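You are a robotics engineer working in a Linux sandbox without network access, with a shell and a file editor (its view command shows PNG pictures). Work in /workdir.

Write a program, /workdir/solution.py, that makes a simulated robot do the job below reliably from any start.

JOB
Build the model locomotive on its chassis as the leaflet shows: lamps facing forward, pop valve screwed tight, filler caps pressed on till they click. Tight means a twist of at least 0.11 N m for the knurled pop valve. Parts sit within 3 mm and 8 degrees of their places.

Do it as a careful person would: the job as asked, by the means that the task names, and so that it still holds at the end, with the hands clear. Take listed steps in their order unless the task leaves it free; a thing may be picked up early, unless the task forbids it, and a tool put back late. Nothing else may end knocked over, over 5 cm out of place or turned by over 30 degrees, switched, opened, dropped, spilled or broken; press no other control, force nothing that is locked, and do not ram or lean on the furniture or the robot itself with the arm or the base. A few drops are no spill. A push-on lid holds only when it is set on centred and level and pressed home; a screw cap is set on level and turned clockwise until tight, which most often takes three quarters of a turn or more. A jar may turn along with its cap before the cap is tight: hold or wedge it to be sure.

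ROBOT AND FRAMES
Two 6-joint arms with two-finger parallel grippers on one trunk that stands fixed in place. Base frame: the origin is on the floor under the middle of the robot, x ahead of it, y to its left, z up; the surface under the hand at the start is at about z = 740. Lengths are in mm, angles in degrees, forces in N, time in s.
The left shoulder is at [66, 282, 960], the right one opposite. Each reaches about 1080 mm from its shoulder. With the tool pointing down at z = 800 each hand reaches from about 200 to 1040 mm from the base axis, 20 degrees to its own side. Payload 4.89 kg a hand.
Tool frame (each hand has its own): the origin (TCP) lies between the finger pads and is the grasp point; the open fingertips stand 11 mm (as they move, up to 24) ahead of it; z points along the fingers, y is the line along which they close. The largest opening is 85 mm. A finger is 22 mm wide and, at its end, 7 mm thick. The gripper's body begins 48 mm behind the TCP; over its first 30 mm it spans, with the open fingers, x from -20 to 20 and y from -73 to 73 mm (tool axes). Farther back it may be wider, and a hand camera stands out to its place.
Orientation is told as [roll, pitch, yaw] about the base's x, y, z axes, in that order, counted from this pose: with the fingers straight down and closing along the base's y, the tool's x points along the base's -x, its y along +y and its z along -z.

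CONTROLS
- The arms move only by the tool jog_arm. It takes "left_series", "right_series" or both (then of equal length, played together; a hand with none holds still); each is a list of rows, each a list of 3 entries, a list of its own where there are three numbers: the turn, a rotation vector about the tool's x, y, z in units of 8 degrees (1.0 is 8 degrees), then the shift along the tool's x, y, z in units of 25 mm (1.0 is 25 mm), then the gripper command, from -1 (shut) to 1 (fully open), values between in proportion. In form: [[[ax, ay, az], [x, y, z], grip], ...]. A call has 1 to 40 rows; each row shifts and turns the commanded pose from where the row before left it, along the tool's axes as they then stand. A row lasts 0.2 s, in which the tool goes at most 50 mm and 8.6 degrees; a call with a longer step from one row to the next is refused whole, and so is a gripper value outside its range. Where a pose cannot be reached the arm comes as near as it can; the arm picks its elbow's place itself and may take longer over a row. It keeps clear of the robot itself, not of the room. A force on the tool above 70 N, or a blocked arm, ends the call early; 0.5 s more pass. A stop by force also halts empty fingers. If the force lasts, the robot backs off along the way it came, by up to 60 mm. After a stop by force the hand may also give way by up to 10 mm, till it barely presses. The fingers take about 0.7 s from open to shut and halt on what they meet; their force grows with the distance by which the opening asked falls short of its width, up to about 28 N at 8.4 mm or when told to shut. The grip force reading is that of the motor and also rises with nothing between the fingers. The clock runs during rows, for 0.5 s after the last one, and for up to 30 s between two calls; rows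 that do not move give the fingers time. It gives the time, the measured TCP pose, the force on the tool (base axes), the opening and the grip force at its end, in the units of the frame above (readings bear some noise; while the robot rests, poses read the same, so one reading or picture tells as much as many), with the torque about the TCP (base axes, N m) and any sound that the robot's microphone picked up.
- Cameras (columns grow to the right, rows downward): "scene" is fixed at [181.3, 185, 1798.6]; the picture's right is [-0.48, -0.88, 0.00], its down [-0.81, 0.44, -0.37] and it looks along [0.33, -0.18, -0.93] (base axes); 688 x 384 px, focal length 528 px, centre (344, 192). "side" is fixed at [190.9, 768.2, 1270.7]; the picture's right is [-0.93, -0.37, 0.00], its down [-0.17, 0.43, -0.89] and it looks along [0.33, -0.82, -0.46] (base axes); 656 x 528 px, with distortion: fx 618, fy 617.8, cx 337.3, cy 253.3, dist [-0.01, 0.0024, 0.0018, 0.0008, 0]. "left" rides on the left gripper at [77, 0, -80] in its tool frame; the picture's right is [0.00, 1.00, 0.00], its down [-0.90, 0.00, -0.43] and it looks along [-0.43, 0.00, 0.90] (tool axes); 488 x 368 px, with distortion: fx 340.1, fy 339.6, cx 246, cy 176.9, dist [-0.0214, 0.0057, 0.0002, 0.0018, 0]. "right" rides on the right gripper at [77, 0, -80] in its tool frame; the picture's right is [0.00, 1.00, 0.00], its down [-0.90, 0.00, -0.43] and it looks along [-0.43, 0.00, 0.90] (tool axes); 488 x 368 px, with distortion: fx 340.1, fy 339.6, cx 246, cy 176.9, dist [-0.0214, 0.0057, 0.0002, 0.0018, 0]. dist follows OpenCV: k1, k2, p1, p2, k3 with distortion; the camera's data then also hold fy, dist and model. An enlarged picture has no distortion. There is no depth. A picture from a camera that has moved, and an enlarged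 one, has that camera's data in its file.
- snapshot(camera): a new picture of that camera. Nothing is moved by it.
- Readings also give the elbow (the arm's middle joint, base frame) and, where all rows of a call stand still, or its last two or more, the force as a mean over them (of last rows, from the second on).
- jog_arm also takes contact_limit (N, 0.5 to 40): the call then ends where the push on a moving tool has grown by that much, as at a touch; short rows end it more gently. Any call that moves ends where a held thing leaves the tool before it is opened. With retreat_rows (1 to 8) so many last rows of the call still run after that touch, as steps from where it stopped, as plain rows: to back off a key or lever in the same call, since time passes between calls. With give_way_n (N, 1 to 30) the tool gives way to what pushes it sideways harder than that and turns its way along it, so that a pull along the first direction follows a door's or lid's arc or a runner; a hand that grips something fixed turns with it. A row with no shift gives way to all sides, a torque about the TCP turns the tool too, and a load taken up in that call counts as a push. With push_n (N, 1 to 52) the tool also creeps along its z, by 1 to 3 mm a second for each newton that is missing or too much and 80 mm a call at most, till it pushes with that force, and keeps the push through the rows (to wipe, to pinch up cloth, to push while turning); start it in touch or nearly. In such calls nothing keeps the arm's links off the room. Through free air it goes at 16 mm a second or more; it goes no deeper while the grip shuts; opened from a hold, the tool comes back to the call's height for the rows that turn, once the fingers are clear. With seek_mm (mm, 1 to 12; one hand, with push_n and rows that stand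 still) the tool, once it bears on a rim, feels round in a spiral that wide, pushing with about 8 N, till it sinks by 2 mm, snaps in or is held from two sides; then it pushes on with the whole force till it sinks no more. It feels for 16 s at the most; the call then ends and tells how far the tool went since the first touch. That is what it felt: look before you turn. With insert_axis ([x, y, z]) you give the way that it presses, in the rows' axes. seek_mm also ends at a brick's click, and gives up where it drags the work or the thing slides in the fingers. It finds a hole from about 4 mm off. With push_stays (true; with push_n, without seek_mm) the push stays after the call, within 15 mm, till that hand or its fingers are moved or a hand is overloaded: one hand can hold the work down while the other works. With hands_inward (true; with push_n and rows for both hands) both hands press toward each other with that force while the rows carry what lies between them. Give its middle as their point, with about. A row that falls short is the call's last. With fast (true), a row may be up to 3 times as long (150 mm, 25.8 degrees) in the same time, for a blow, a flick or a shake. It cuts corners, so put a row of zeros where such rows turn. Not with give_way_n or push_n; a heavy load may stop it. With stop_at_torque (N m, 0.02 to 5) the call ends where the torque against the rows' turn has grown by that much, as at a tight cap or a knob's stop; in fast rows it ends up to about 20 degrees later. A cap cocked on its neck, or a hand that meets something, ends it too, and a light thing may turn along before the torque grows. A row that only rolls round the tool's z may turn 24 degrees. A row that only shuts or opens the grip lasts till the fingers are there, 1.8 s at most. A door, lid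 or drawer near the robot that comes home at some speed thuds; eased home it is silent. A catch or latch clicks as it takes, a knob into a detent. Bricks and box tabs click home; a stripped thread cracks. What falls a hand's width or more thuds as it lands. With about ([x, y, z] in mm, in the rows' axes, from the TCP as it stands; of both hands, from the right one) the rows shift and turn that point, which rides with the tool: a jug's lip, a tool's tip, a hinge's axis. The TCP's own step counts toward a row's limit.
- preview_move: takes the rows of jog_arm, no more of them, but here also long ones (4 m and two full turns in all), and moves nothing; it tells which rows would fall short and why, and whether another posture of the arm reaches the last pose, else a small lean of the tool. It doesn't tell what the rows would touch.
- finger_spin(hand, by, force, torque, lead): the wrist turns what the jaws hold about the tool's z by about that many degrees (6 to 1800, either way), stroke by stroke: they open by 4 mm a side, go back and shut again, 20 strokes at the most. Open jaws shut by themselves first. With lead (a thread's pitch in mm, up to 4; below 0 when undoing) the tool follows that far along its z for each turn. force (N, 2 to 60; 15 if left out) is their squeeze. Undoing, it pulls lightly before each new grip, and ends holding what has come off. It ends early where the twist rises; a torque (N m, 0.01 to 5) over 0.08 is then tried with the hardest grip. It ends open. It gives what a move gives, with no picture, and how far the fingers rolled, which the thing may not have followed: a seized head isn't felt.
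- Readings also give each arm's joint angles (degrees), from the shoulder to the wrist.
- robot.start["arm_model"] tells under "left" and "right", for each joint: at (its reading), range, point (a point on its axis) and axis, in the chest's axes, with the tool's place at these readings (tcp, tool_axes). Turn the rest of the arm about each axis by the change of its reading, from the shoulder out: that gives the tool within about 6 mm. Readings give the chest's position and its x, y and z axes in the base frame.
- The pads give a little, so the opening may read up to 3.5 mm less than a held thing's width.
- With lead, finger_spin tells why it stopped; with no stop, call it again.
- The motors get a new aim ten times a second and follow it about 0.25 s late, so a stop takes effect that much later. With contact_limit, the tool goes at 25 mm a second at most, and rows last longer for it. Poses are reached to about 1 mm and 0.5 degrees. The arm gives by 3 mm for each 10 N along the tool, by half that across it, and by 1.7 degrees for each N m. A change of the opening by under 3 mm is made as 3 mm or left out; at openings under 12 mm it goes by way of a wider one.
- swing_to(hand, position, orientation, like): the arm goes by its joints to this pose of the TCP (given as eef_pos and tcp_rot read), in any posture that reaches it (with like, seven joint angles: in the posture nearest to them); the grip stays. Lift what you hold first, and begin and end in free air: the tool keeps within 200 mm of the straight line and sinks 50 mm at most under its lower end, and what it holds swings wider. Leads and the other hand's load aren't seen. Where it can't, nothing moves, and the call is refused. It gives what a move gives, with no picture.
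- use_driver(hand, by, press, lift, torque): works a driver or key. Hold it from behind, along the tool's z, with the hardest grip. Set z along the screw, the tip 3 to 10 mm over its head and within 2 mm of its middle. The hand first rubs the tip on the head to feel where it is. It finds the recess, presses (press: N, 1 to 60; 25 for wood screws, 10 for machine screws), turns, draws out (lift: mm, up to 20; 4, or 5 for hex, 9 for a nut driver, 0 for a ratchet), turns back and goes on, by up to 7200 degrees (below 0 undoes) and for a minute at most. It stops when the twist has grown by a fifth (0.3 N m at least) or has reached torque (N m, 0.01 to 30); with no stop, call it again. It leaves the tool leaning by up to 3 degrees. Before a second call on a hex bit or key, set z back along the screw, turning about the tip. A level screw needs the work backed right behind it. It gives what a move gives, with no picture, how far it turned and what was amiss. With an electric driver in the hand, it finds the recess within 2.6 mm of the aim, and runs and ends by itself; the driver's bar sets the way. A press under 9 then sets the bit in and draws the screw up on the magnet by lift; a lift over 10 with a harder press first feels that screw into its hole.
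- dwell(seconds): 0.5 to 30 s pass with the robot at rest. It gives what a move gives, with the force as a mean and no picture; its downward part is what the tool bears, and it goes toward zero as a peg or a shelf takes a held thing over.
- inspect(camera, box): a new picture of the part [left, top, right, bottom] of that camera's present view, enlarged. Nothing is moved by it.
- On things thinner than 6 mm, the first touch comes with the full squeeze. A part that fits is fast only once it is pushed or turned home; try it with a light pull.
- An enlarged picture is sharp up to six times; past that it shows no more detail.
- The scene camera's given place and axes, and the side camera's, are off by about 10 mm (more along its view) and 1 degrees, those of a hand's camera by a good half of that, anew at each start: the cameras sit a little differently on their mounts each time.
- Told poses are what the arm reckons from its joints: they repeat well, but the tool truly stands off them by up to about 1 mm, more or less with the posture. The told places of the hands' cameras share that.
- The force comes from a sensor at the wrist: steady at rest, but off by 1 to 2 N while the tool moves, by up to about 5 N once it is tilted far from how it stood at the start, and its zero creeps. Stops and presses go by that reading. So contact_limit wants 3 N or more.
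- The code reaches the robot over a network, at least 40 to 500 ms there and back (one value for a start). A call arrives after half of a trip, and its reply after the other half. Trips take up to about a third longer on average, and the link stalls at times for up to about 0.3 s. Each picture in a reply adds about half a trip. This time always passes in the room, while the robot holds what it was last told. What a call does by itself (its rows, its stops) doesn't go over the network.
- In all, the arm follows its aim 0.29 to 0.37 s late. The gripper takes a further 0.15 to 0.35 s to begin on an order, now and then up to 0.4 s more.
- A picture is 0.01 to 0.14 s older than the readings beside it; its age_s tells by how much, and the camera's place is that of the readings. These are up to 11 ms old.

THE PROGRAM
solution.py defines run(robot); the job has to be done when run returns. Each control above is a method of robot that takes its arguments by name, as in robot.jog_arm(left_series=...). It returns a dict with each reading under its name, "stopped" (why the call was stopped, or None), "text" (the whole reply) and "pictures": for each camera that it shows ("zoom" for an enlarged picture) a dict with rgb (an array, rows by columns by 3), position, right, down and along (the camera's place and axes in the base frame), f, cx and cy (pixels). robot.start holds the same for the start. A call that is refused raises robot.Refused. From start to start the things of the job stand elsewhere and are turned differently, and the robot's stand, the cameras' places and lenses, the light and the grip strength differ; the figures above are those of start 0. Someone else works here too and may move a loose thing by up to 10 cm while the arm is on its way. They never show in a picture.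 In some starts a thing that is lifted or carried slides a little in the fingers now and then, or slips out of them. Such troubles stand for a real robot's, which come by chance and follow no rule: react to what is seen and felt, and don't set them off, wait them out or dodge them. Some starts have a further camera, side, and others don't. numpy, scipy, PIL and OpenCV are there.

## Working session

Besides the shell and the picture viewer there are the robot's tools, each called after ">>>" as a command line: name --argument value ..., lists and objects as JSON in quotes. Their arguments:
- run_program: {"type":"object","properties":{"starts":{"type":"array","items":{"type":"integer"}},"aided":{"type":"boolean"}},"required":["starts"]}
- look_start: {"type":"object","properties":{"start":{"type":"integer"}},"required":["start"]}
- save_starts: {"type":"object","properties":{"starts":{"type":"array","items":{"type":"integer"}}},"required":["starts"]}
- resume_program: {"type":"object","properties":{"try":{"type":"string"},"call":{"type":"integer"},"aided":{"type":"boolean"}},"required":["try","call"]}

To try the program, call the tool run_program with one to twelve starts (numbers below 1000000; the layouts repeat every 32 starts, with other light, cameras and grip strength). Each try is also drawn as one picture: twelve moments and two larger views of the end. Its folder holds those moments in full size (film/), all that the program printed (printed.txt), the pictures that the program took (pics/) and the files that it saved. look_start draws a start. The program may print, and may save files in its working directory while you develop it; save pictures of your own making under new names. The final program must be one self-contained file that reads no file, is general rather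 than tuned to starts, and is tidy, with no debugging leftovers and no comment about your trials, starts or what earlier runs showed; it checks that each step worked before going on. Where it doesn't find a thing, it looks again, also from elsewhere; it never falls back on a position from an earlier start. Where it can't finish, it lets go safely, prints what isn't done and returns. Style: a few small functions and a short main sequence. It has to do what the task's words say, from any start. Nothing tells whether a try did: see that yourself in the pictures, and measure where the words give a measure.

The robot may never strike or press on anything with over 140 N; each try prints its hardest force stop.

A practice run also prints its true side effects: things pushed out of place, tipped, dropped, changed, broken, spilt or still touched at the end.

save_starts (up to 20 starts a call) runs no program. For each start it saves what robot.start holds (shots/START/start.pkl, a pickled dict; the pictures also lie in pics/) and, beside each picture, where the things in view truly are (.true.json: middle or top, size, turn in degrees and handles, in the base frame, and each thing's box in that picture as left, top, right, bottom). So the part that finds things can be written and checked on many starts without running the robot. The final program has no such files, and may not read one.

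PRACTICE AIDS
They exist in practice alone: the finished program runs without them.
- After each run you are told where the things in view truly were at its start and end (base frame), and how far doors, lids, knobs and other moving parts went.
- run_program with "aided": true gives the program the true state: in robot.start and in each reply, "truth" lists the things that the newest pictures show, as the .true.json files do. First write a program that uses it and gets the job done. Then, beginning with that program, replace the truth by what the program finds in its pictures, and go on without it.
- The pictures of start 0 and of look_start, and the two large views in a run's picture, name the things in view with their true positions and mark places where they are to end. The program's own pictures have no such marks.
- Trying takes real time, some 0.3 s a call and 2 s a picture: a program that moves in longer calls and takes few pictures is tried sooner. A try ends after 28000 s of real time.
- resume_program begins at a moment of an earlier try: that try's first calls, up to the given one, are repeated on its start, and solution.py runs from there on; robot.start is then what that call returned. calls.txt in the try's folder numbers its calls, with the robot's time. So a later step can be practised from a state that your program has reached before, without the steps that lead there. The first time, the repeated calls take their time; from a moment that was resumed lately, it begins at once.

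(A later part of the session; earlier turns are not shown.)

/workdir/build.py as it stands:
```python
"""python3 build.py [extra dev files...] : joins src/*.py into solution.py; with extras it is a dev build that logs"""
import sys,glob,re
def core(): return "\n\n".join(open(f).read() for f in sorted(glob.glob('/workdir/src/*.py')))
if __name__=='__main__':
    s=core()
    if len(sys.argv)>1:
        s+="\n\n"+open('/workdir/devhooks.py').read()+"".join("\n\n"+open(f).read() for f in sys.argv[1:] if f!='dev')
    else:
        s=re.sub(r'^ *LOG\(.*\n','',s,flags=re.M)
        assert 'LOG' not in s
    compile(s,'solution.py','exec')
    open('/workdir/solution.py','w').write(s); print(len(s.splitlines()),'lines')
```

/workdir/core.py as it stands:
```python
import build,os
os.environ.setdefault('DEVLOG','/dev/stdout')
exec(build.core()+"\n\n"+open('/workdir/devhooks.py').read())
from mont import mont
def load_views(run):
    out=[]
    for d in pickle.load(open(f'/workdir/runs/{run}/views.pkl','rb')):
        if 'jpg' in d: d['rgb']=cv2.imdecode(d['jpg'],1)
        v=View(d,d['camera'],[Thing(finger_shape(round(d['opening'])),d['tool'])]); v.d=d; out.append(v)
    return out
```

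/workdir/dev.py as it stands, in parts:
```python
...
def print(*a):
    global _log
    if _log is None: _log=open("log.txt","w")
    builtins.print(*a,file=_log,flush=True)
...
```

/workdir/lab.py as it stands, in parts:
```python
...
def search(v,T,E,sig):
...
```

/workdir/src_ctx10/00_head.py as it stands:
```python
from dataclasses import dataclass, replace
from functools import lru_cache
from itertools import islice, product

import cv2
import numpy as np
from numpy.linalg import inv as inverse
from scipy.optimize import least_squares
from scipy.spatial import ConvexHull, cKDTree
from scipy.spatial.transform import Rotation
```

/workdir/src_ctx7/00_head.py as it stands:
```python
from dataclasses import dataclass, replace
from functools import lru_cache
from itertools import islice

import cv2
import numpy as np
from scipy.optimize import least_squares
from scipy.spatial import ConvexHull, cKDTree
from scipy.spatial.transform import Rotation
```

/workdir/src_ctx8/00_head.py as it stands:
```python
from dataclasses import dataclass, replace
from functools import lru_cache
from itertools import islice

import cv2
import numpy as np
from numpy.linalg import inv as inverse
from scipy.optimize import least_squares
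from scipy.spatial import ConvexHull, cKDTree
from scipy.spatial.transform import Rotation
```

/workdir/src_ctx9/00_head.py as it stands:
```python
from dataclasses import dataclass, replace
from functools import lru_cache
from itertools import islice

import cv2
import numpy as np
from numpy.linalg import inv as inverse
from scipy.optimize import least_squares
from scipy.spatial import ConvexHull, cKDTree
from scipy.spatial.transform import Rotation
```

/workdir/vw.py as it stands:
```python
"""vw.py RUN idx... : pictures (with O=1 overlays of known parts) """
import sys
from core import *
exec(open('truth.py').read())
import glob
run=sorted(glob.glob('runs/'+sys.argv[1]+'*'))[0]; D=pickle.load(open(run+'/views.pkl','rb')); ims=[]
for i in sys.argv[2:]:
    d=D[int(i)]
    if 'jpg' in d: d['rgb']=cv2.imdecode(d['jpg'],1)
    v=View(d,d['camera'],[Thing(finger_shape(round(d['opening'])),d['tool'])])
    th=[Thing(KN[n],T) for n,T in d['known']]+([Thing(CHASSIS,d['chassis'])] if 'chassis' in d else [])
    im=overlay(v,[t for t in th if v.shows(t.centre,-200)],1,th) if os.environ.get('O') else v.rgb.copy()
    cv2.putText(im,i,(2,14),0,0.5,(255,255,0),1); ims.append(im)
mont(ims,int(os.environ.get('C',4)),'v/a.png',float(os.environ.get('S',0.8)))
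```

>>> run_program --starts '[61,94,89]'

```text
start 61: the program ran to its end; ended at 2084 s after 960 calls; force stops 0; side effects: none; picture: runs/042_start61/film.png
truly, at the start (base frame, mm): side tank middle [391.0, 264.0, 763.0], turned -45.0 degrees; side tank middle [308.0, -114.0, 752.0], turned 79.0 degrees; green boiler middle [584.0, 171.0, 785.0], turned -82.0 degrees; black smokebox middle [600.0, -314.0, 786.0], turned -28.0 degrees; smokebox door middle [512.0, -303.0, 768.0], turned -139.0 degrees; copper capped chimney middle [488.0, -486.0, 772.0], turned -112.0 degrees; brass dome middle [617.0, -478.0, 764.0], turned -60.0 degrees; red gas tank middle [406.0, -232.0, 771.0], turned -10.0 degrees; cab front middle [483.0, 92.0, 797.0], turned -90.0 degrees; coal bunker middle [483.0, 177.0, 797.0], turned -90.0 degrees; cab roof middle [367.0, -443.0, 761.0], turned -73.0 degrees; front buffer middle [349.0, -293.0, 756.0], turned -180.0 degrees; white head lamp middle [356.0, -349.0, 761.0], turned -27.0 degrees; front buffer middle [416.0, -365.0, 757.0], turned 83.0 degrees; white head lamp middle [356.0, -203.0, 761.0], turned -127.0 degrees; tank filler cap middle [434.0, -116.0, 755.0], turned -160.0 degrees
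truly, at the end (base frame, mm): side tank middle [491.0, -130.0, 839.0], turned 90.0 degrees; side tank middle [569.0, -130.0, 839.0], turned -90.0 degrees; green boiler middle [530.0, -135.0, 857.0], turned -90.0 degrees; black smokebox middle [530.0, -211.0, 858.0], turned -90.0 degrees; smokebox door middle [530.0, -231.0, 855.0], turned -90.0 degrees; copper capped chimney middle [530.0, -210.0, 906.0], turned -77.0 degrees; brass dome middle [531.0, -157.0, 895.0], turned 58.0 degrees; red gas tank middle [531.0, -47.0, 843.0], turned 41.0 degrees; cab front middle [531.0, -70.0, 869.0], turned -90.0 degrees; coal bunker middle [530.0, -19.0, 869.0], turned -90.0 degrees; cab roof middle [530.0, -47.0, 919.0], turned 90.0 degrees; front buffer middle [499.0, -252.0, 807.0], turned -90.0 degrees; white head lamp middle [489.0, -242.0, 833.0], turned -90.0 degrees; front buffer middle [562.0, -252.0, 807.0], turned -90.0 degrees; white head lamp middle [572.0, -242.0, 833.0], turned -90.0 degrees; tank filler cap middle [569.0, -129.0, 859.0], turned 84.0 degrees
Setback: something is in the way of the coal bunker.
Not set down yet: the coal bunker has left the fingers.
The locomotive is built.

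start 94: the program ran to its end; ended at 1575 s after 840 calls; force stops 0; side effects: none; picture: runs/042_start94/film.png
truly, at the start (base frame, mm): side tank middle [354.0, 286.0, 767.0], turned -89.0 degrees; side tank middle [409.0, 125.0, 767.0], turned 125.0 degrees; green boiler middle [449.0, 405.0, 776.0], turned 153.0 degrees; black smokebox middle [600.0, -218.0, 786.0], turned -123.0 degrees; smokebox door middle [322.0, -164.0, 760.0], turned -120.0 degrees; copper capped chimney middle [507.0, -270.0, 772.0], turned -42.0 degrees; brass dome middle [617.0, -429.0, 755.0], turned 79.0 degrees; red gas tank middle [310.0, -241.0, 751.0], turned -91.0 degrees; cab front middle [483.0, 192.0, 797.0], turned -90.0 degrees; coal bunker middle [483.0, 277.0, 797.0], turned -90.0 degrees; cab roof middle [408.0, -404.0, 757.0], turned -159.0 degrees; front buffer middle [634.0, -37.0, 755.0], turned -49.0 degrees; white head lamp middle [563.0, 137.0, 761.0], turned 65.0 degrees; front buffer middle [613.0, 50.0, 756.0], turned -2.0 degrees; white head lamp middle [354.0, -61.0, 761.0], turned -155.0 degrees; tank filler cap middle [477.0, 140.0, 755.0], turned 117.0 degrees
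truly, at the end (base frame, mm): side tank middle [492.0, -30.0, 839.0], turned 90.0 degrees; side tank middle [570.0, -30.0, 839.0], turned 90.0 degrees; green boiler middle [530.0, -35.0, 857.0], turned -90.0 degrees; black smokebox middle [530.0, -111.0, 858.0], turned -89.0 degrees; smokebox door middle [531.0, -131.0, 855.0], turned -89.0 degrees; copper capped chimney middle [531.0, -110.0, 906.0], turned -12.0 degrees; brass dome middle [531.0, -57.0, 895.0], turned 173.0 degrees; red gas tank middle [530.0, 53.0, 843.0], turned -78.0 degrees; cab front middle [531.0, 30.0, 869.0], turned -90.0 degrees; coal bunker middle [531.0, 81.0, 869.0], turned -90.0 degrees; cab roof middle [532.0, 53.0, 919.0], turned 90.0 degrees; front buffer middle [562.0, -152.0, 807.0], turned -90.0 degrees; white head lamp middle [489.0, -142.0, 833.0], turned -90.0 degrees; front buffer middle [499.0, -152.0, 807.0], turned -89.0 degrees; white head lamp middle [572.0, -142.0, 833.0], turned -90.0 degrees; tank filler cap middle [492.0, -30.0, 858.0], turned -51.0 degrees
The locomotive is built.

start 89: the program ran to its end; ended at 1940 s after 854 calls; force stops 0; side effects: none; picture: runs/042_start89/film.png
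truly, at the start (base frame, mm): side tank middle [391.0, 288.0, 752.0], turned 5.0 degrees; side tank middle [353.0, 22.0, 767.0], turned -1.0 degrees; green boiler middle [548.0, 114.0, 785.0], turned 104.0 degrees; black smokebox middle [541.0, -359.0, 786.0], turned -72.0 degrees; smokebox door middle [430.0, -358.0, 777.0], turned -90.0 degrees; copper capped chimney middle [552.0, -533.0, 752.0], turned -177.0 degrees; brass dome middle [477.0, -551.0, 755.0], turned -175.0 degrees; red gas tank middle [292.0, -26.0, 771.0], turned -91.0 degrees; cab front middle [433.0, 92.0, 797.0], turned -90.0 degrees; coal bunker middle [433.0, 177.0, 797.0], turned -90.0 degrees; cab roof middle [327.0, -518.0, 754.0], turned -127.0 degrees; front buffer middle [274.0, -335.0, 751.0], turned 156.0 degrees; white head lamp middle [365.0, -231.0, 761.0], turned 19.0 degrees; front buffer middle [412.0, -302.0, 757.0], turned -157.0 degrees; white head lamp middle [368.0, -352.0, 761.0], turned -47.0 degrees; tank filler cap middle [385.0, -48.0, 755.0], turned -90.0 degrees
truly, at the end (base frame, mm): side tank middle [442.0, -130.0, 839.0], turned -90.0 degrees; side tank middle [520.0, -129.0, 839.0], turned -90.0 degrees; green boiler middle [480.0, -135.0, 857.0], turned -90.0 degrees; black smokebox middle [481.0, -210.0, 858.0], turned -90.0 degrees; smokebox door middle [480.0, -231.0, 855.0], turned -90.0 degrees; copper capped chimney middle [481.0, -210.0, 906.0], turned 89.0 degrees; brass dome middle [480.0, -157.0, 895.0], turned -20.0 degrees; red gas tank middle [480.0, -46.0, 843.0], turned 83.0 degrees; cab front middle [480.0, -70.0, 869.0], turned -90.0 degrees; coal bunker middle [480.0, -19.0, 869.0], turned -90.0 degrees; cab roof middle [480.0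, -48.0, 919.0], turned 90.0 degrees; front buffer middle [448.0, -252.0, 807.0], turned -90.0 degrees; white head lamp middle [521.0, -242.0, 833.0], turned -90.0 degrees; front buffer middle [512.0, -252.0, 807.0], turned -91.0 degrees; white head lamp middle [440.0, -241.0, 833.0], turned -90.0 degrees; tank filler cap middle [442.0, -130.0, 858.0], turned 0.0 degrees
The locomotive is built.
```

```bash
cd /workdir; export OMP_NUM_THREADS=1 OPENBLAS_NUM_THREADS=1 DEVLOG=/tmp/x.log; grep -h -B1 "draw in" runs/042*/log.txt | cut -c17-70 | tr '\n' ';'; echo; n=$(grep -n "SETBACK something is in the way" runs/042_start61/log.txt | head -1 | cut -d: -f1); sed -n "$((n-9)),$((n+5))p" runs/042_start61/log.txt | cut -c17-130; i=$(head -$n runs/042_start61/log.txt | grep "in hand" | tail -1 | sed 's/.*in hand \([0-9]*\).*/\1/'); O=1 C=3 S=0.8 python3 vw.py 042_start61 $((i-1)) $i $((i+1))
```

```text
   lifted side tank [ 0.3  0.3 -1.9] limit 8.52;   draw in 70.96 6;;   lifted buffer [ 0.6 -0.4 -0.6] limit 6.14;   draw in 29.95 3;;   lifted lamp [ 0.1 -0.7 -0.4] limit 6.2;   draw in 22.79 2;;   lifted lamp [ 0.3 -0.4 -0.6] limit 6.2;   draw in 22.88 2;;   lifted gas tank [ 1.  -0.7 -2.3] limit 6.54;   draw in 37.15 3;;   lifted buffer [ 1.6 -0.7 -2.5] limit 6.14;   draw in 55.98 1;;   lifted side tank [ 0.1  0.3 -2.6] limit 8.52;   draw in 25.1 2;;   lifted smokebox door [-0.3  0.1  0.3] limit 6.7;   draw in 55.93 2;;   lifted gas tank [ 0.1  3.1 -0.7] limit 6.54;   draw in 69.33 2;;   lifted lamp [-0.7  0.3 -1.3] limit 6.2;   draw in 24.46 2;
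   plan left cost 1.46 w 7.6 grip [  7.2    2.65 101.94] leans [np.float64(10.0), np.float64(10.0)]
   last look 139 0.77 149 [ 0.04 -0.05 -0.28] [ 0.1   0.15 -0.  ]
   gripped coal bunker opening 8.0 of 7.6 miss [ 0.3   0.56  0.18 -0.31 -0.03 -0.34] F [-0.4 -1.   1. ]
   lifted coal bunker [ 0.  -1.   0.3] limit 9.51
   in hand 140 0.35 0.59 [-0.19  0.    1.25] [ 0.11 -1.75 -0.11]
   chassis 141 0.88 156 [ 0.06  0.19 -0.  ] [-0.03  0.5  -0.   -0.    0.   -0.08]
    < jog_arm {'contact_limit': 5} {'stopped': "stopped in row 7 (left hand): the force on the tool changed by as 
    < jog_arm {'contact_limit': 4} {'stopped': "stopped in row 3 (left hand): the force on the tool changed by as 
     touch [-0.01  0.16 15.96  0.2   0.32  0.05] F [ 0.3 -1.9  1.2] op 8.0
 SETBACK something is in the way of the coal bunker 
    < jog_arm {} {'stopped': 'stopped in row 30 (left hand): the held thing left the tool; the commanded pose is n
 ===== coal bunker
   chassis anew 142 [0.87 0.87 0.87] [ 0.19 -0.33 -0.    0.    0.    0.04] [ 0.16  0.17 -0.   -0.    0.   -0.04]
   examined coal bunker left 145 0.18 -0.66 0.0 [-7.3 -2.9  1.1 -5.5  7.9 -4.2]
   survey 0.66 coal bunker 0.76 0.73 [ -90. -142.  -71.    0.   -0.   84.]
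```

View /workdir/v/a.png

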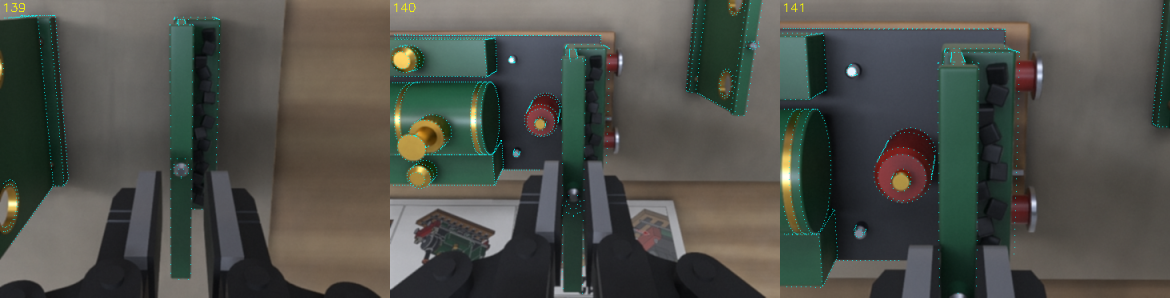

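```bash
cd /workdir; python3 build.py; awk 'length>122' solution.py | wc -l; grep -n "LOG\|traceback\|pickle\|open(" solution.py | head; (python3 -m pyflakes solution.py 2>/dev/null || true) | head; python3 - <<'E'
import re,ast
s=open('/workdir/solution.py').read(); t=ast.parse(s)
names=[n.name for n in ast.walk(t) if isinstance(n,(ast.FunctionDef,ast.ClassDef))]+[a.asname or a.name for n in t.body if isinstance(n,(ast.Import,ast.ImportFrom)) for a in n.names]+[x.id for n in t.body if isinstance(n,ast.Assign) for g in n.targets for x in ast.walk(g) if isinstance(x,ast.Name)]
print('unused:',[n for n in names if len(re.findall(r'\b'+n+r'\b',s))<2])
print([l.strip() for l in s.splitlines() if re.search(r'(#|""").*\b(trial|start \d|earlier run|debug|runs? \d)',l)])
E
head -17 solution.py; cp solution.py final_c.py; cp -r src src_final_c
```

```text
2411 lines
0
unused: ['run', '__getitem__', 'cKDTree']
[]
"""Builds the model locomotive on its chassis, step by step as the leaflet shows.

The chassis and the parts are found by fitting their shapes to pictures from the hands' cameras. Each part is gripped,
turned over first if need be, set on its pegs by sight and touch, and looked at again before the next step begins.
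Poses are 4 x 4 matrices in the robot's base frame, lengths are in mm and angles in degrees.
"""

from dataclasses import dataclass, replace
from functools import lru_cache
from itertools import islice, product, takewhile

import cv2
import numpy as np
from numpy.linalg import inv as inverse
from scipy.optimize import least_squares
from scipy.spatial import ConvexHull, cKDTree
from scipy.spatial.transform import Rotation
```

>>> run_program --starts '[59,84,85,106,107,108]'

```text
start 59: the program ran to its end; ended at 1801 s after 1003 calls; force stops 0; side effects: none; picture: runs/043_start59/film.png
truly, at the start (base frame, mm): side tank middle [413.0, 382.0, 758.0], turned 40.0 degrees; side tank middle [298.0, 261.0, 752.0], turned -110.0 degrees; green boiler middle [616.0, 273.0, 785.0], turned -59.0 degrees; black smokebox middle [564.0, -228.0, 786.0], turned -33.0 degrees; smokebox door middle [435.0, -68.0, 768.0], turned -155.0 degrees; copper capped chimney middle [429.0, -444.0, 763.0], turned -95.0 degrees; brass dome middle [510.0, -441.0, 755.0], turned 9.0 degrees; red gas tank middle [424.0, -164.0, 771.0], turned 92.0 degrees; cab front middle [483.0, 192.0, 797.0], turned -90.0 degrees; coal bunker middle [483.0, 277.0, 797.0], turned -90.0 degrees; cab roof middle [579.0, -348.0, 757.0], turned -70.0 degrees; front buffer middle [349.0, -259.0, 757.0], turned 82.0 degrees; white head lamp middle [389.0, 44.0, 761.0], turned 121.0 degrees; front buffer middle [350.0, -13.0, 756.0], turned 162.0 degrees; white head lamp middle [348.0, -169.0, 761.0], turned -156.0 degrees; tank filler cap middle [450.0, 0.0, 755.0], turned 33.0 degrees
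truly, at the end (base frame, mm): side tank middle [491.0, -30.0, 839.0], turned 90.0 degrees; side tank middle [569.0, -30.0, 839.0], turned 90.0 degrees; green boiler middle [530.0, -35.0, 857.0], turned -89.0 degrees; black smokebox middle [530.0, -111.0, 858.0], turned -90.0 degrees; smokebox door middle [531.0, -131.0, 855.0], turned -90.0 degrees; copper capped chimney middle [530.0, -111.0, 906.0], turned -54.0 degrees; brass dome middle [530.0, -57.0, 895.0], turned 161.0 degrees; red gas tank middle [530.0, 53.0, 843.0], turned -154.0 degrees; cab front middle [530.0, 30.0, 869.0], turned -90.0 degrees; coal bunker middle [530.0, 81.0, 869.0], turned -90.0 degrees; cab roof middle [529.0, 52.0, 919.0], turned -90.0 degrees; front buffer middle [562.0, -152.0, 807.0], turned -90.0 degrees; white head lamp middle [489.0, -142.0, 833.0], turned -90.0 degrees; front buffer middle [498.0, -153.0, 807.0], turned -90.0 degrees; white head lamp middle [571.0, -142.0, 833.0], turned -90.0 degrees; tank filler cap middle [569.0, -30.0, 858.0], turned 13.0 degrees
Setback: the boiler has left the fingers.
Setback: the pop valve has left the fingers.
Setback: the cab roof has left the fingers.
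Setback: the cab roof has left the fingers.
The locomotive is built.

start 84: the program ran to its end; ended at 1723 s after 839 calls; force stops 0; side effects: none; picture: runs/043_start84/film.png
truly, at the start (base frame, mm): side tank middle [488.0, 186.0, 767.0], turned 112.0 degrees; side tank middle [476.0, 24.0, 767.0], turned -134.0 degrees; green boiler middle [693.0, 182.0, 785.0], turned -90.0 degrees; black smokebox middle [666.0, -261.0, 786.0], turned 114.0 degrees; smokebox door middle [508.0, -296.0, 768.0], turned -140.0 degrees; copper capped chimney middle [655.0, -390.0, 772.0], turned -78.0 degrees; brass dome middle [444.0, -392.0, 764.0], turned 166.0 degrees; red gas tank middle [518.0, -60.0, 771.0], turned -35.0 degrees; cab front middle [583.0, 142.0, 797.0], turned -90.0 degrees; coal bunker middle [583.0, 227.0, 797.0], turned -90.0 degrees; cab roof middle [629.0, -479.0, 753.0], turned -180.0 degrees; front buffer middle [404.0, -251.0, 746.0], turned -2.0 degrees; white head lamp middle [444.0, -183.0, 761.0], turned 173.0 degrees; front buffer middle [580.0, -253.0, 757.0], turned 35.0 degrees; white head lamp middle [713.0, 67.0, 761.0], turned 73.0 degrees; tank filler cap middle [609.0, 96.0, 755.0], turned -180.0 degrees
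truly, at the end (base frame, mm): side tank middle [592.0, -80.0, 839.0], turned -90.0 degrees; side tank middle [670.0, -80.0, 839.0], turned -90.0 degrees; green boiler middle [631.0, -85.0, 857.0], turned -89.0 degrees; black smokebox middle [631.0, -161.0, 858.0], turned -89.0 degrees; smokebox door middle [631.0, -181.0, 855.0], turned -89.0 degrees; copper capped chimney middle [631.0, -161.0, 906.0], turned 150.0 degrees; brass dome middle [631.0, -107.0, 895.0], turned 6.0 degrees; red gas tank middle [630.0, 3.0, 843.0], turned 74.0 degrees; cab front middle [631.0, -20.0, 869.0], turned -90.0 degrees; coal bunker middle [631.0, 31.0, 869.0], turned -90.0 degrees; cab roof middle [631.0, 2.0, 919.0], turned -90.0 degrees; front buffer middle [599.0, -202.0, 807.0], turned -90.0 degrees; white head lamp middle [671.0, -192.0, 833.0], turned -90.0 degrees; front buffer middle [663.0, -202.0, 807.0], turned -90.0 degrees; white head lamp middle [590.0, -192.0, 833.0], turned -90.0 degrees; tank filler cap middle [592.0, -80.0, 858.0], turned 100.0 degrees
The locomotive is built.

start 85: the program ran to its end; ended at 1769 s after 791 calls; force stops 0; side effects: none; picture: runs/043_start85/film.png
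truly, at the start (base frame, mm): side tank middle [469.0, 325.0, 767.0], turned 178.0 degrees; side tank middle [401.0, 137.0, 767.0], turned -55.0 degrees; green boiler middle [597.0, 407.0, 776.0], turned -42.0 degrees; black smokebox middle [630.0, -233.0, 786.0], turned -90.0 degrees; smokebox door middle [530.0, -258.0, 777.0], turned -90.0 degrees; copper capped chimney middle [464.0, -434.0, 752.0], turned -177.0 degrees; brass dome middle [373.0, -309.0, 759.0], turned -155.0 degrees; red gas tank middle [443.0, -47.0, 771.0], turned -78.0 degrees; cab front middle [533.0, 192.0, 797.0], turned -90.0 degrees; coal bunker middle [533.0, 277.0, 797.0], turned -90.0 degrees; cab roof middle [638.0, -418.0, 754.0], turned 35.0 degrees; front buffer middle [532.0, -205.0, 756.0], turned 7.0 degrees; white head lamp middle [432.0, -160.0, 761.0], turned -124.0 degrees; front buffer middle [376.0, -173.0, 751.0], turned -39.0 degrees; white head lamp middle [423.0, -3.0, 761.0], turned -173.0 degrees; tank filler cap middle [485.0, 52.0, 755.0], turned -90.0 degrees
truly, at the end (base frame, mm): side tank middle [541.0, -30.0, 839.0], turned 90.0 degrees; side tank middle [619.0, -30.0, 839.0], turned 90.0 degrees; green boiler middle [581.0, -36.0, 857.0], turned -89.0 degrees; black smokebox middle [581.0, -111.0, 858.0], turned -90.0 degrees; smokebox door middle [580.0, -131.0, 855.0], turned -90.0 degrees; copper capped chimney middle [580.0, -111.0, 906.0], turned -33.0 degrees; brass dome middle [581.0, -57.0, 895.0], turned -83.0 degrees; red gas tank middle [581.0, 53.0, 843.0], turned 59.0 degrees; cab front middle [581.0, 30.0, 869.0], turned -90.0 degrees; coal bunker middle [581.0, 81.0, 869.0], turned -90.0 degrees; cab roof middle [581.0, 52.0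, 919.0], turned 89.0 degrees; front buffer middle [612.0, -153.0, 807.0], turned -90.0 degrees; white head lamp middle [622.0, -142.0, 833.0], turned -90.0 degrees; front buffer middle [549.0, -153.0, 807.0], turned -90.0 degrees; white head lamp middle [540.0, -143.0, 833.0], turned -90.0 degrees; tank filler cap middle [619.0, -30.0, 858.0], turned -15.0 degrees
The locomotive is built.

start 106: the program ran to its end; ended at 1933 s after 880 calls; force stops 0; side effects: none; picture: runs/043_start106/film.png
truly, at the start (base frame, mm): side tank middle [518.0, 340.0, 758.0], turned 162.0 degrees; side tank middle [447.0, 73.0, 767.0], turned 164.0 degrees; green boiler middle [659.0, 173.0, 785.0], turned 174.0 degrees; black smokebox middle [402.0, -61.0, 786.0], turned -61.0 degrees; smokebox door middle [688.0, -274.0, 761.0], turned 168.0 degrees; copper capped chimney middle [531.0, -488.0, 763.0], turned -153.0 degrees; brass dome middle [620.0, -471.0, 755.0], turned 143.0 degrees; red gas tank middle [672.0, -73.0, 771.0], turned 18.0 degrees; cab front middle [533.0, 142.0, 797.0], turned -90.0 degrees; coal bunker middle [533.0, 227.0, 797.0], turned -90.0 degrees; cab roof middle [427.0, -444.0, 759.0], turned 121.0 degrees; front buffer middle [449.0, -128.0, 757.0], turned 173.0 degrees; white head lamp middle [419.0, -6.0, 761.0], turned 93.0 degrees; front buffer middle [418.0, -173.0, 756.0], turned -17.0 degrees; white head lamp middle [518.0, -265.0, 761.0], turned 157.0 degrees; tank filler cap middle [535.0, 107.0, 755.0], turned -49.0 degrees
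truly, at the end (base frame, mm): side tank middle [542.0, -80.0, 839.0], turned 90.0 degrees; side tank middle [619.0, -80.0, 839.0], turned 90.0 degrees; green boiler middle [580.0, -84.0, 857.0], turned -89.0 degrees; black smokebox middle [581.0, -160.0, 858.0], turned -90.0 degrees; smokebox door middle [581.0, -180.0, 855.0], turned -90.0 degrees; copper capped chimney middle [581.0, -160.0, 906.0], turned 57.0 degrees; brass dome middle [581.0, -106.0, 895.0], turned 152.0 degrees; red gas tank middle [580.0, 4.0, 843.0], turned 101.0 degrees; cab front middle [580.0, -20.0, 869.0], turned -90.0 degrees; coal bunker middle [581.0, 31.0, 869.0], turned -90.0 degrees; cab roof middle [581.0, 3.0, 919.0], turned -90.0 degrees; front buffer middle [612.0, -202.0, 807.0], turned -91.0 degrees; white head lamp middle [540.0, -192.0, 833.0], turned -90.0 degrees; front buffer middle [548.0, -202.0, 807.0], turned -90.0 degrees; white head lamp middle [621.0, -191.0, 833.0], turned -90.0 degrees; tank filler cap middle [542.0, -80.0, 858.0], turned 119.0 degrees
Setback: the boiler has left the fingers.
The locomotive is built.

start 107: the program ran to its end; ended at 1625 s after 853 calls; force stops 0; side effects: none; picture: runs/043_start107/film.png
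truly, at the start (base frame, mm): side tank middle [555.0, 420.0, 763.0], turned 72.0 degrees; side tank middle [519.0, 129.0, 767.0], turned -102.0 degrees; green boiler middle [774.0, 342.0, 785.0], turned -92.0 degrees; black smokebox middle [730.0, -183.0, 786.0], turned -90.0 degrees; smokebox door middle [630.0, -208.0, 777.0], turned -90.0 degrees; copper capped chimney middle [667.0, -269.0, 772.0], turned 57.0 degrees; brass dome middle [712.0, -386.0, 755.0], turned 73.0 degrees; red gas tank middle [514.0, -206.0, 771.0], turned 73.0 degrees; cab front middle [633.0, 242.0, 797.0], turned -90.0 degrees; coal bunker middle [633.0, 327.0, 797.0], turned -90.0 degrees; cab roof middle [564.0, -336.0, 760.0], turned -71.0 degrees; front buffer middle [538.0, -79.0, 757.0], turned 14.0 degrees; white head lamp middle [531.0, 58.0, 761.0], turned -11.0 degrees; front buffer middle [481.0, -143.0, 747.0], turned 106.0 degrees; white head lamp middle [601.0, -153.0, 761.0], turned 153.0 degrees; tank filler cap middle [600.0, 62.0, 755.0], turned -75.0 degrees
truly, at the end (base frame, mm): side tank middle [641.0, 20.0, 839.0], turned 90.0 degrees; side tank middle [719.0, 20.0, 839.0], turned 90.0 degrees; green boiler middle [680.0, 15.0, 857.0], turned -90.0 degrees; black smokebox middle [680.0, -61.0, 858.0], turned -90.0 degrees; smokebox door middle [680.0, -81.0, 855.0], turned -90.0 degrees; copper capped chimney middle [680.0, -60.0, 906.0], turned 79.0 degrees; brass dome middle [681.0, -7.0, 895.0], turned 119.0 degrees; red gas tank middle [680.0, 104.0, 843.0], turned 179.0 degrees; cab front middle [680.0, 80.0, 869.0], turned -90.0 degrees; coal bunker middle [680.0, 131.0, 869.0], turned -90.0 degrees; cab roof middle [680.0, 102.0, 919.0],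 turned 90.0 degrees; front buffer middle [712.0, -102.0, 807.0], turned -90.0 degrees; white head lamp middle [639.0, -92.0, 833.0], turned -90.0 degrees; front buffer middle [648.0, -102.0, 807.0], turned -90.0 degrees; white head lamp middle [721.0, -92.0, 833.0], turned -90.0 degrees; tank filler cap middle [719.0, 20.0, 858.0], turned -179.0 degrees
Setback: the fingers did not close on the lamp.
The locomotive is built.

start 108: the program ran to its end; ended at 2112 s after 985 calls; force stops 0; side effects: none; picture: runs/043_start108/film.png
truly, at the start (base frame, mm): side tank middle [421.0, 174.0, 767.0], turned 143.0 degrees; side tank middle [758.0, 184.0, 767.0], turned -39.0 degrees; green boiler middle [646.0, 278.0, 785.0], turned 46.0 degrees; black smokebox middle [658.0, -81.0, 786.0], turned 162.0 degrees; smokebox door middle [968.0, -119.0, 768.0], turned -107.0 degrees; copper capped chimney middle [1036.0, -97.0, 772.0], turned -76.0 degrees; brass dome middle [840.0, -311.0, 759.0], turned -24.0 degrees; red gas tank middle [696.0, -28.0, 771.0], turned -172.0 degrees; cab front middle [595.0, 159.0, 797.0], turned -45.0 degrees; coal bunker middle [535.0, 219.0, 797.0], turned -45.0 degrees; cab roof middle [940.0, -357.0, 754.0], turned -3.0 degrees; front buffer middle [777.0, -172.0, 757.0], turned 159.0 degrees; white head lamp middle [591.0, -72.0, 748.0], turned -20.0 degrees; front buffer middle [709.0, -105.0, 757.0], turned 41.0 degrees; white head lamp middle [880.0, 68.0, 761.0], turned 86.0 degrees; tank filler cap middle [659.0, 144.0, 755.0], turned -127.0 degrees
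truly, at the end (base frame, mm): side tank middle [758.0, 8.0, 839.0], turned 135.0 degrees; side tank middle [813.0, 63.0, 839.0], turned 135.0 degrees; green boiler middle [788.0, 32.0, 857.0], turned -46.0 degrees; black smokebox middle [842.0, -22.0, 858.0], turned -45.0 degrees; smokebox door middle [856.0, -36.0, 855.0], turned -44.0 degrees; copper capped chimney middle [842.0, -22.0, 906.0], turned -108.0 degrees; brass dome middle [804.0, 16.0, 895.0], turned 95.0 degrees; red gas tank middle [727.0, 94.0, 843.0], turned 115.0 degrees; cab front middle [743.0, 78.0, 869.0], turned 135.0 degrees; coal bunker middle [707.0, 114.0, 869.0], turned -45.0 degrees; cab roof middle [727.0, 93.0, 919.0], turned -45.0 degrees; front buffer middle [894.0, -28.0, 807.0], turned -45.0 degrees; white head lamp middle [835.0, -73.0, 833.0], turned -45.0 degrees; front buffer middle [849.0, -74.0, 807.0], turned -46.0 degrees; white head lamp middle [893.0, -15.0, 833.0], turned -45.0 degrees; tank filler cap middle [813.0, 63.0, 858.0], turned -18.0 degrees
Setback: the side tank has left the fingers.
Setback: the fingers did not close on the lamp.
The locomotive is built.
```

```bash
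cd /workdir && cmp solution.py final_c.py && echo same; head -40 solution.py; grep -n cKDTree solution.py; ls; cat S; cat L
```

```text
same
"""Builds the model locomotive on its chassis, step by step as the leaflet shows.

The chassis and the parts are found by fitting their shapes to pictures from the hands' cameras. Each part is gripped,
turned over first if need be, set on its pegs by sight and touch, and looked at again before the next step begins.
Poses are 4 x 4 matrices in the robot's base frame, lengths are in mm and angles in degrees.
"""

from dataclasses import dataclass, replace
from functools import lru_cache
from itertools import islice, product, takewhile

import cv2
import numpy as np
from numpy.linalg import inv as inverse
from scipy.optimize import least_squares
from scipy.spatial import ConvexHull, cKDTree
from scipy.spatial.transform import Rotation


# ---------------------------------------------------------------- poses

X, Y, Z = np.eye(3)
DOWN = np.diag([-1.0, 1.0, -1.0])       # tool axes with the fingers straight down


def unit(v):
    v = np.asarray(v, float)
    return v / np.maximum(np.linalg.norm(v, axis=-1, keepdims=True), 1e-12)


def turn(axis, degrees):
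    return cv2.Rodrigues(unit(axis) * np.radians(degrees))[0]


def turn_vector(rotation):
    """Rotation vector in degrees."""
    return Rotation.from_matrix(rotation[:3, :3]).as_rotvec(degrees=True)


def pose(position=(0, 0, 0), rotation=np.eye(3)):
16:from scipy.spatial import ConvexHull, cKDTree
L
S
__pycache__
build.py
core.py
dev.py
devhooks.py
e1.py
e2.py
ed.py
exp1.py
exp2.py
exp3.py
final_a.py
final_b.py
final_c.py
lab.py
m2.py
m3.py
m4.py
m5.py
m_ch.py
mock.py
mont.py
o1.txt
o2.txt
pics
runs
scene.py
shots
sim.py
solution.py
src
src_ctx10
src_ctx11
src_ctx3
src_ctx4
src_ctx7
src_ctx8
src_ctx9
src_final_c
start0
t1.py
t10.py
t11.py
t12.py
t13.py
t14.py
t15.py
t16.py
t17.py
t18.py
t19.py
t2.py
t20.py
t21.py
t22.py
t23.py
t24.py
t25.py
t26.py
t27.py
t28.py
t29.py
t3.py
t30.py
t31.py
t32.py
t33.py
t34.py
t35.py
t36.py
t37.py
t38.py
t4.py
t40.py
t41.py
t42.py
t43.py
t44.py
t45.py
t46.py
t47.py
t48.py
t49.py
t5.py
t50.py
t51.py
t52.py
t53.py
t54.py
t55.py
t56.py
t57.py
t6.py
t60.py
t61.py
t62.py
t63.py
t64.py
t65.py
t66.py
t67.py
t68.py
t7.py
t8.py
t9.py
tri.py
truth.py
v
vf.py
vw.py
x_drag.py
x_peck.py
x_pull.py
x_stress.py
#!/bin/bash
# S RUNNO : summary of the troubles in all starts of a run
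for d in /workdir/runs/$1_*; do r=$(basename $d); echo "== $r $(tail -1 $d/log.txt | cut -c1-18)"; /workdir/L $r | grep -E "SETBACK|TESTDROP|DEADEND|STOPPED|seek \[|leant|crack|Traceback|Error|fell short" | cut -c1-${W:-150}; /workdir/L $r | grep " check " | sed 's/.*check //' | awk -F'[][]' '{split($2,a," "); n=split($1,b," "); if (b[n-1]<0.5 || a[1]^2+a[2]^2+a[3]^2>6) print "   check", $0}'; done
#!/bin/bash
# L [run-prefix] : prints the log of the (last) run
d=$(ls -d /workdir/runs/$1 2>/dev/null || ls -d /workdir/runs/$1* | tail -1); sed "s/np.float64//g; s/  */ /g; s/\([0-9]\.[0-9][0-9]\)[0-9]*/\1/g; s/^\[ *\([0-9]*\) [0-9]* #\([0-9]*\)\]/\1#\2/; s/\[ /[/g" $d/log.txt | grep -v "changed by as much" | grep -v "{.stops so far" | cut -c1-${W:-240}
```

```bash
cd /workdir && sed -i 's/from scipy.spatial import ConvexHull, cKDTree/from scipy.spatial import ConvexHull/' src/00_head.py && python3 build.py && diff solution.py final_c.py; python3 -m pyflakes solution.py 2>&1 | head; python3 - <<'E'
import ast,sys
src=open('/workdir/solution.py').read()
t=ast.parse(src)
names={n.id for n in ast.walk(t) if isinstance(n,ast.Name) and isinstance(n.ctx,ast.Load)}|{n.attr for n in ast.walk(t) if isinstance(n,ast.Attribute)}
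for n in t.body:
    if isinstance(n,(ast.FunctionDef,ast.ClassDef)) and n.name not in names: print('unused',n.name)
    if isinstance(n,(ast.Import,ast.ImportFrom)):
        for a in n.names:
            if (a.asname or a.name) not in names: print('unused import',a.name)
    if isinstance(n,ast.Assign):
        for x in n.targets:
            for y in ast.walk(x):
                if isinstance(y,ast.Name) and y.id not in names: print('unused const',y.id)
    if isinstance(n,ast.ClassDef):
        for m in n.body:
            if isinstance(m,ast.FunctionDef) and m.name not in names and not m.name.startswith('__'): print('unused method',n.name,m.name)
E
grep -n -i -E "open\(|truth|start [0-9]|trial|debug|imwrite|pickle|sleep" solution.py | head; cp solution.py final_d.py
```

```text
2411 lines
16c16
< from scipy.spatial import ConvexHull
---
> from scipy.spatial import ConvexHull, cKDTree
python3.13: No module named pyflakes
unused run
1210:    trials = [(7.0, corners) for corners in low]
1211:    trials += [(enough, corners) for enough in (10.0, 5.0, 2.0) for corners in routes(hand, target, bench.rng)]
1212:    for enough, corners in trials:
```

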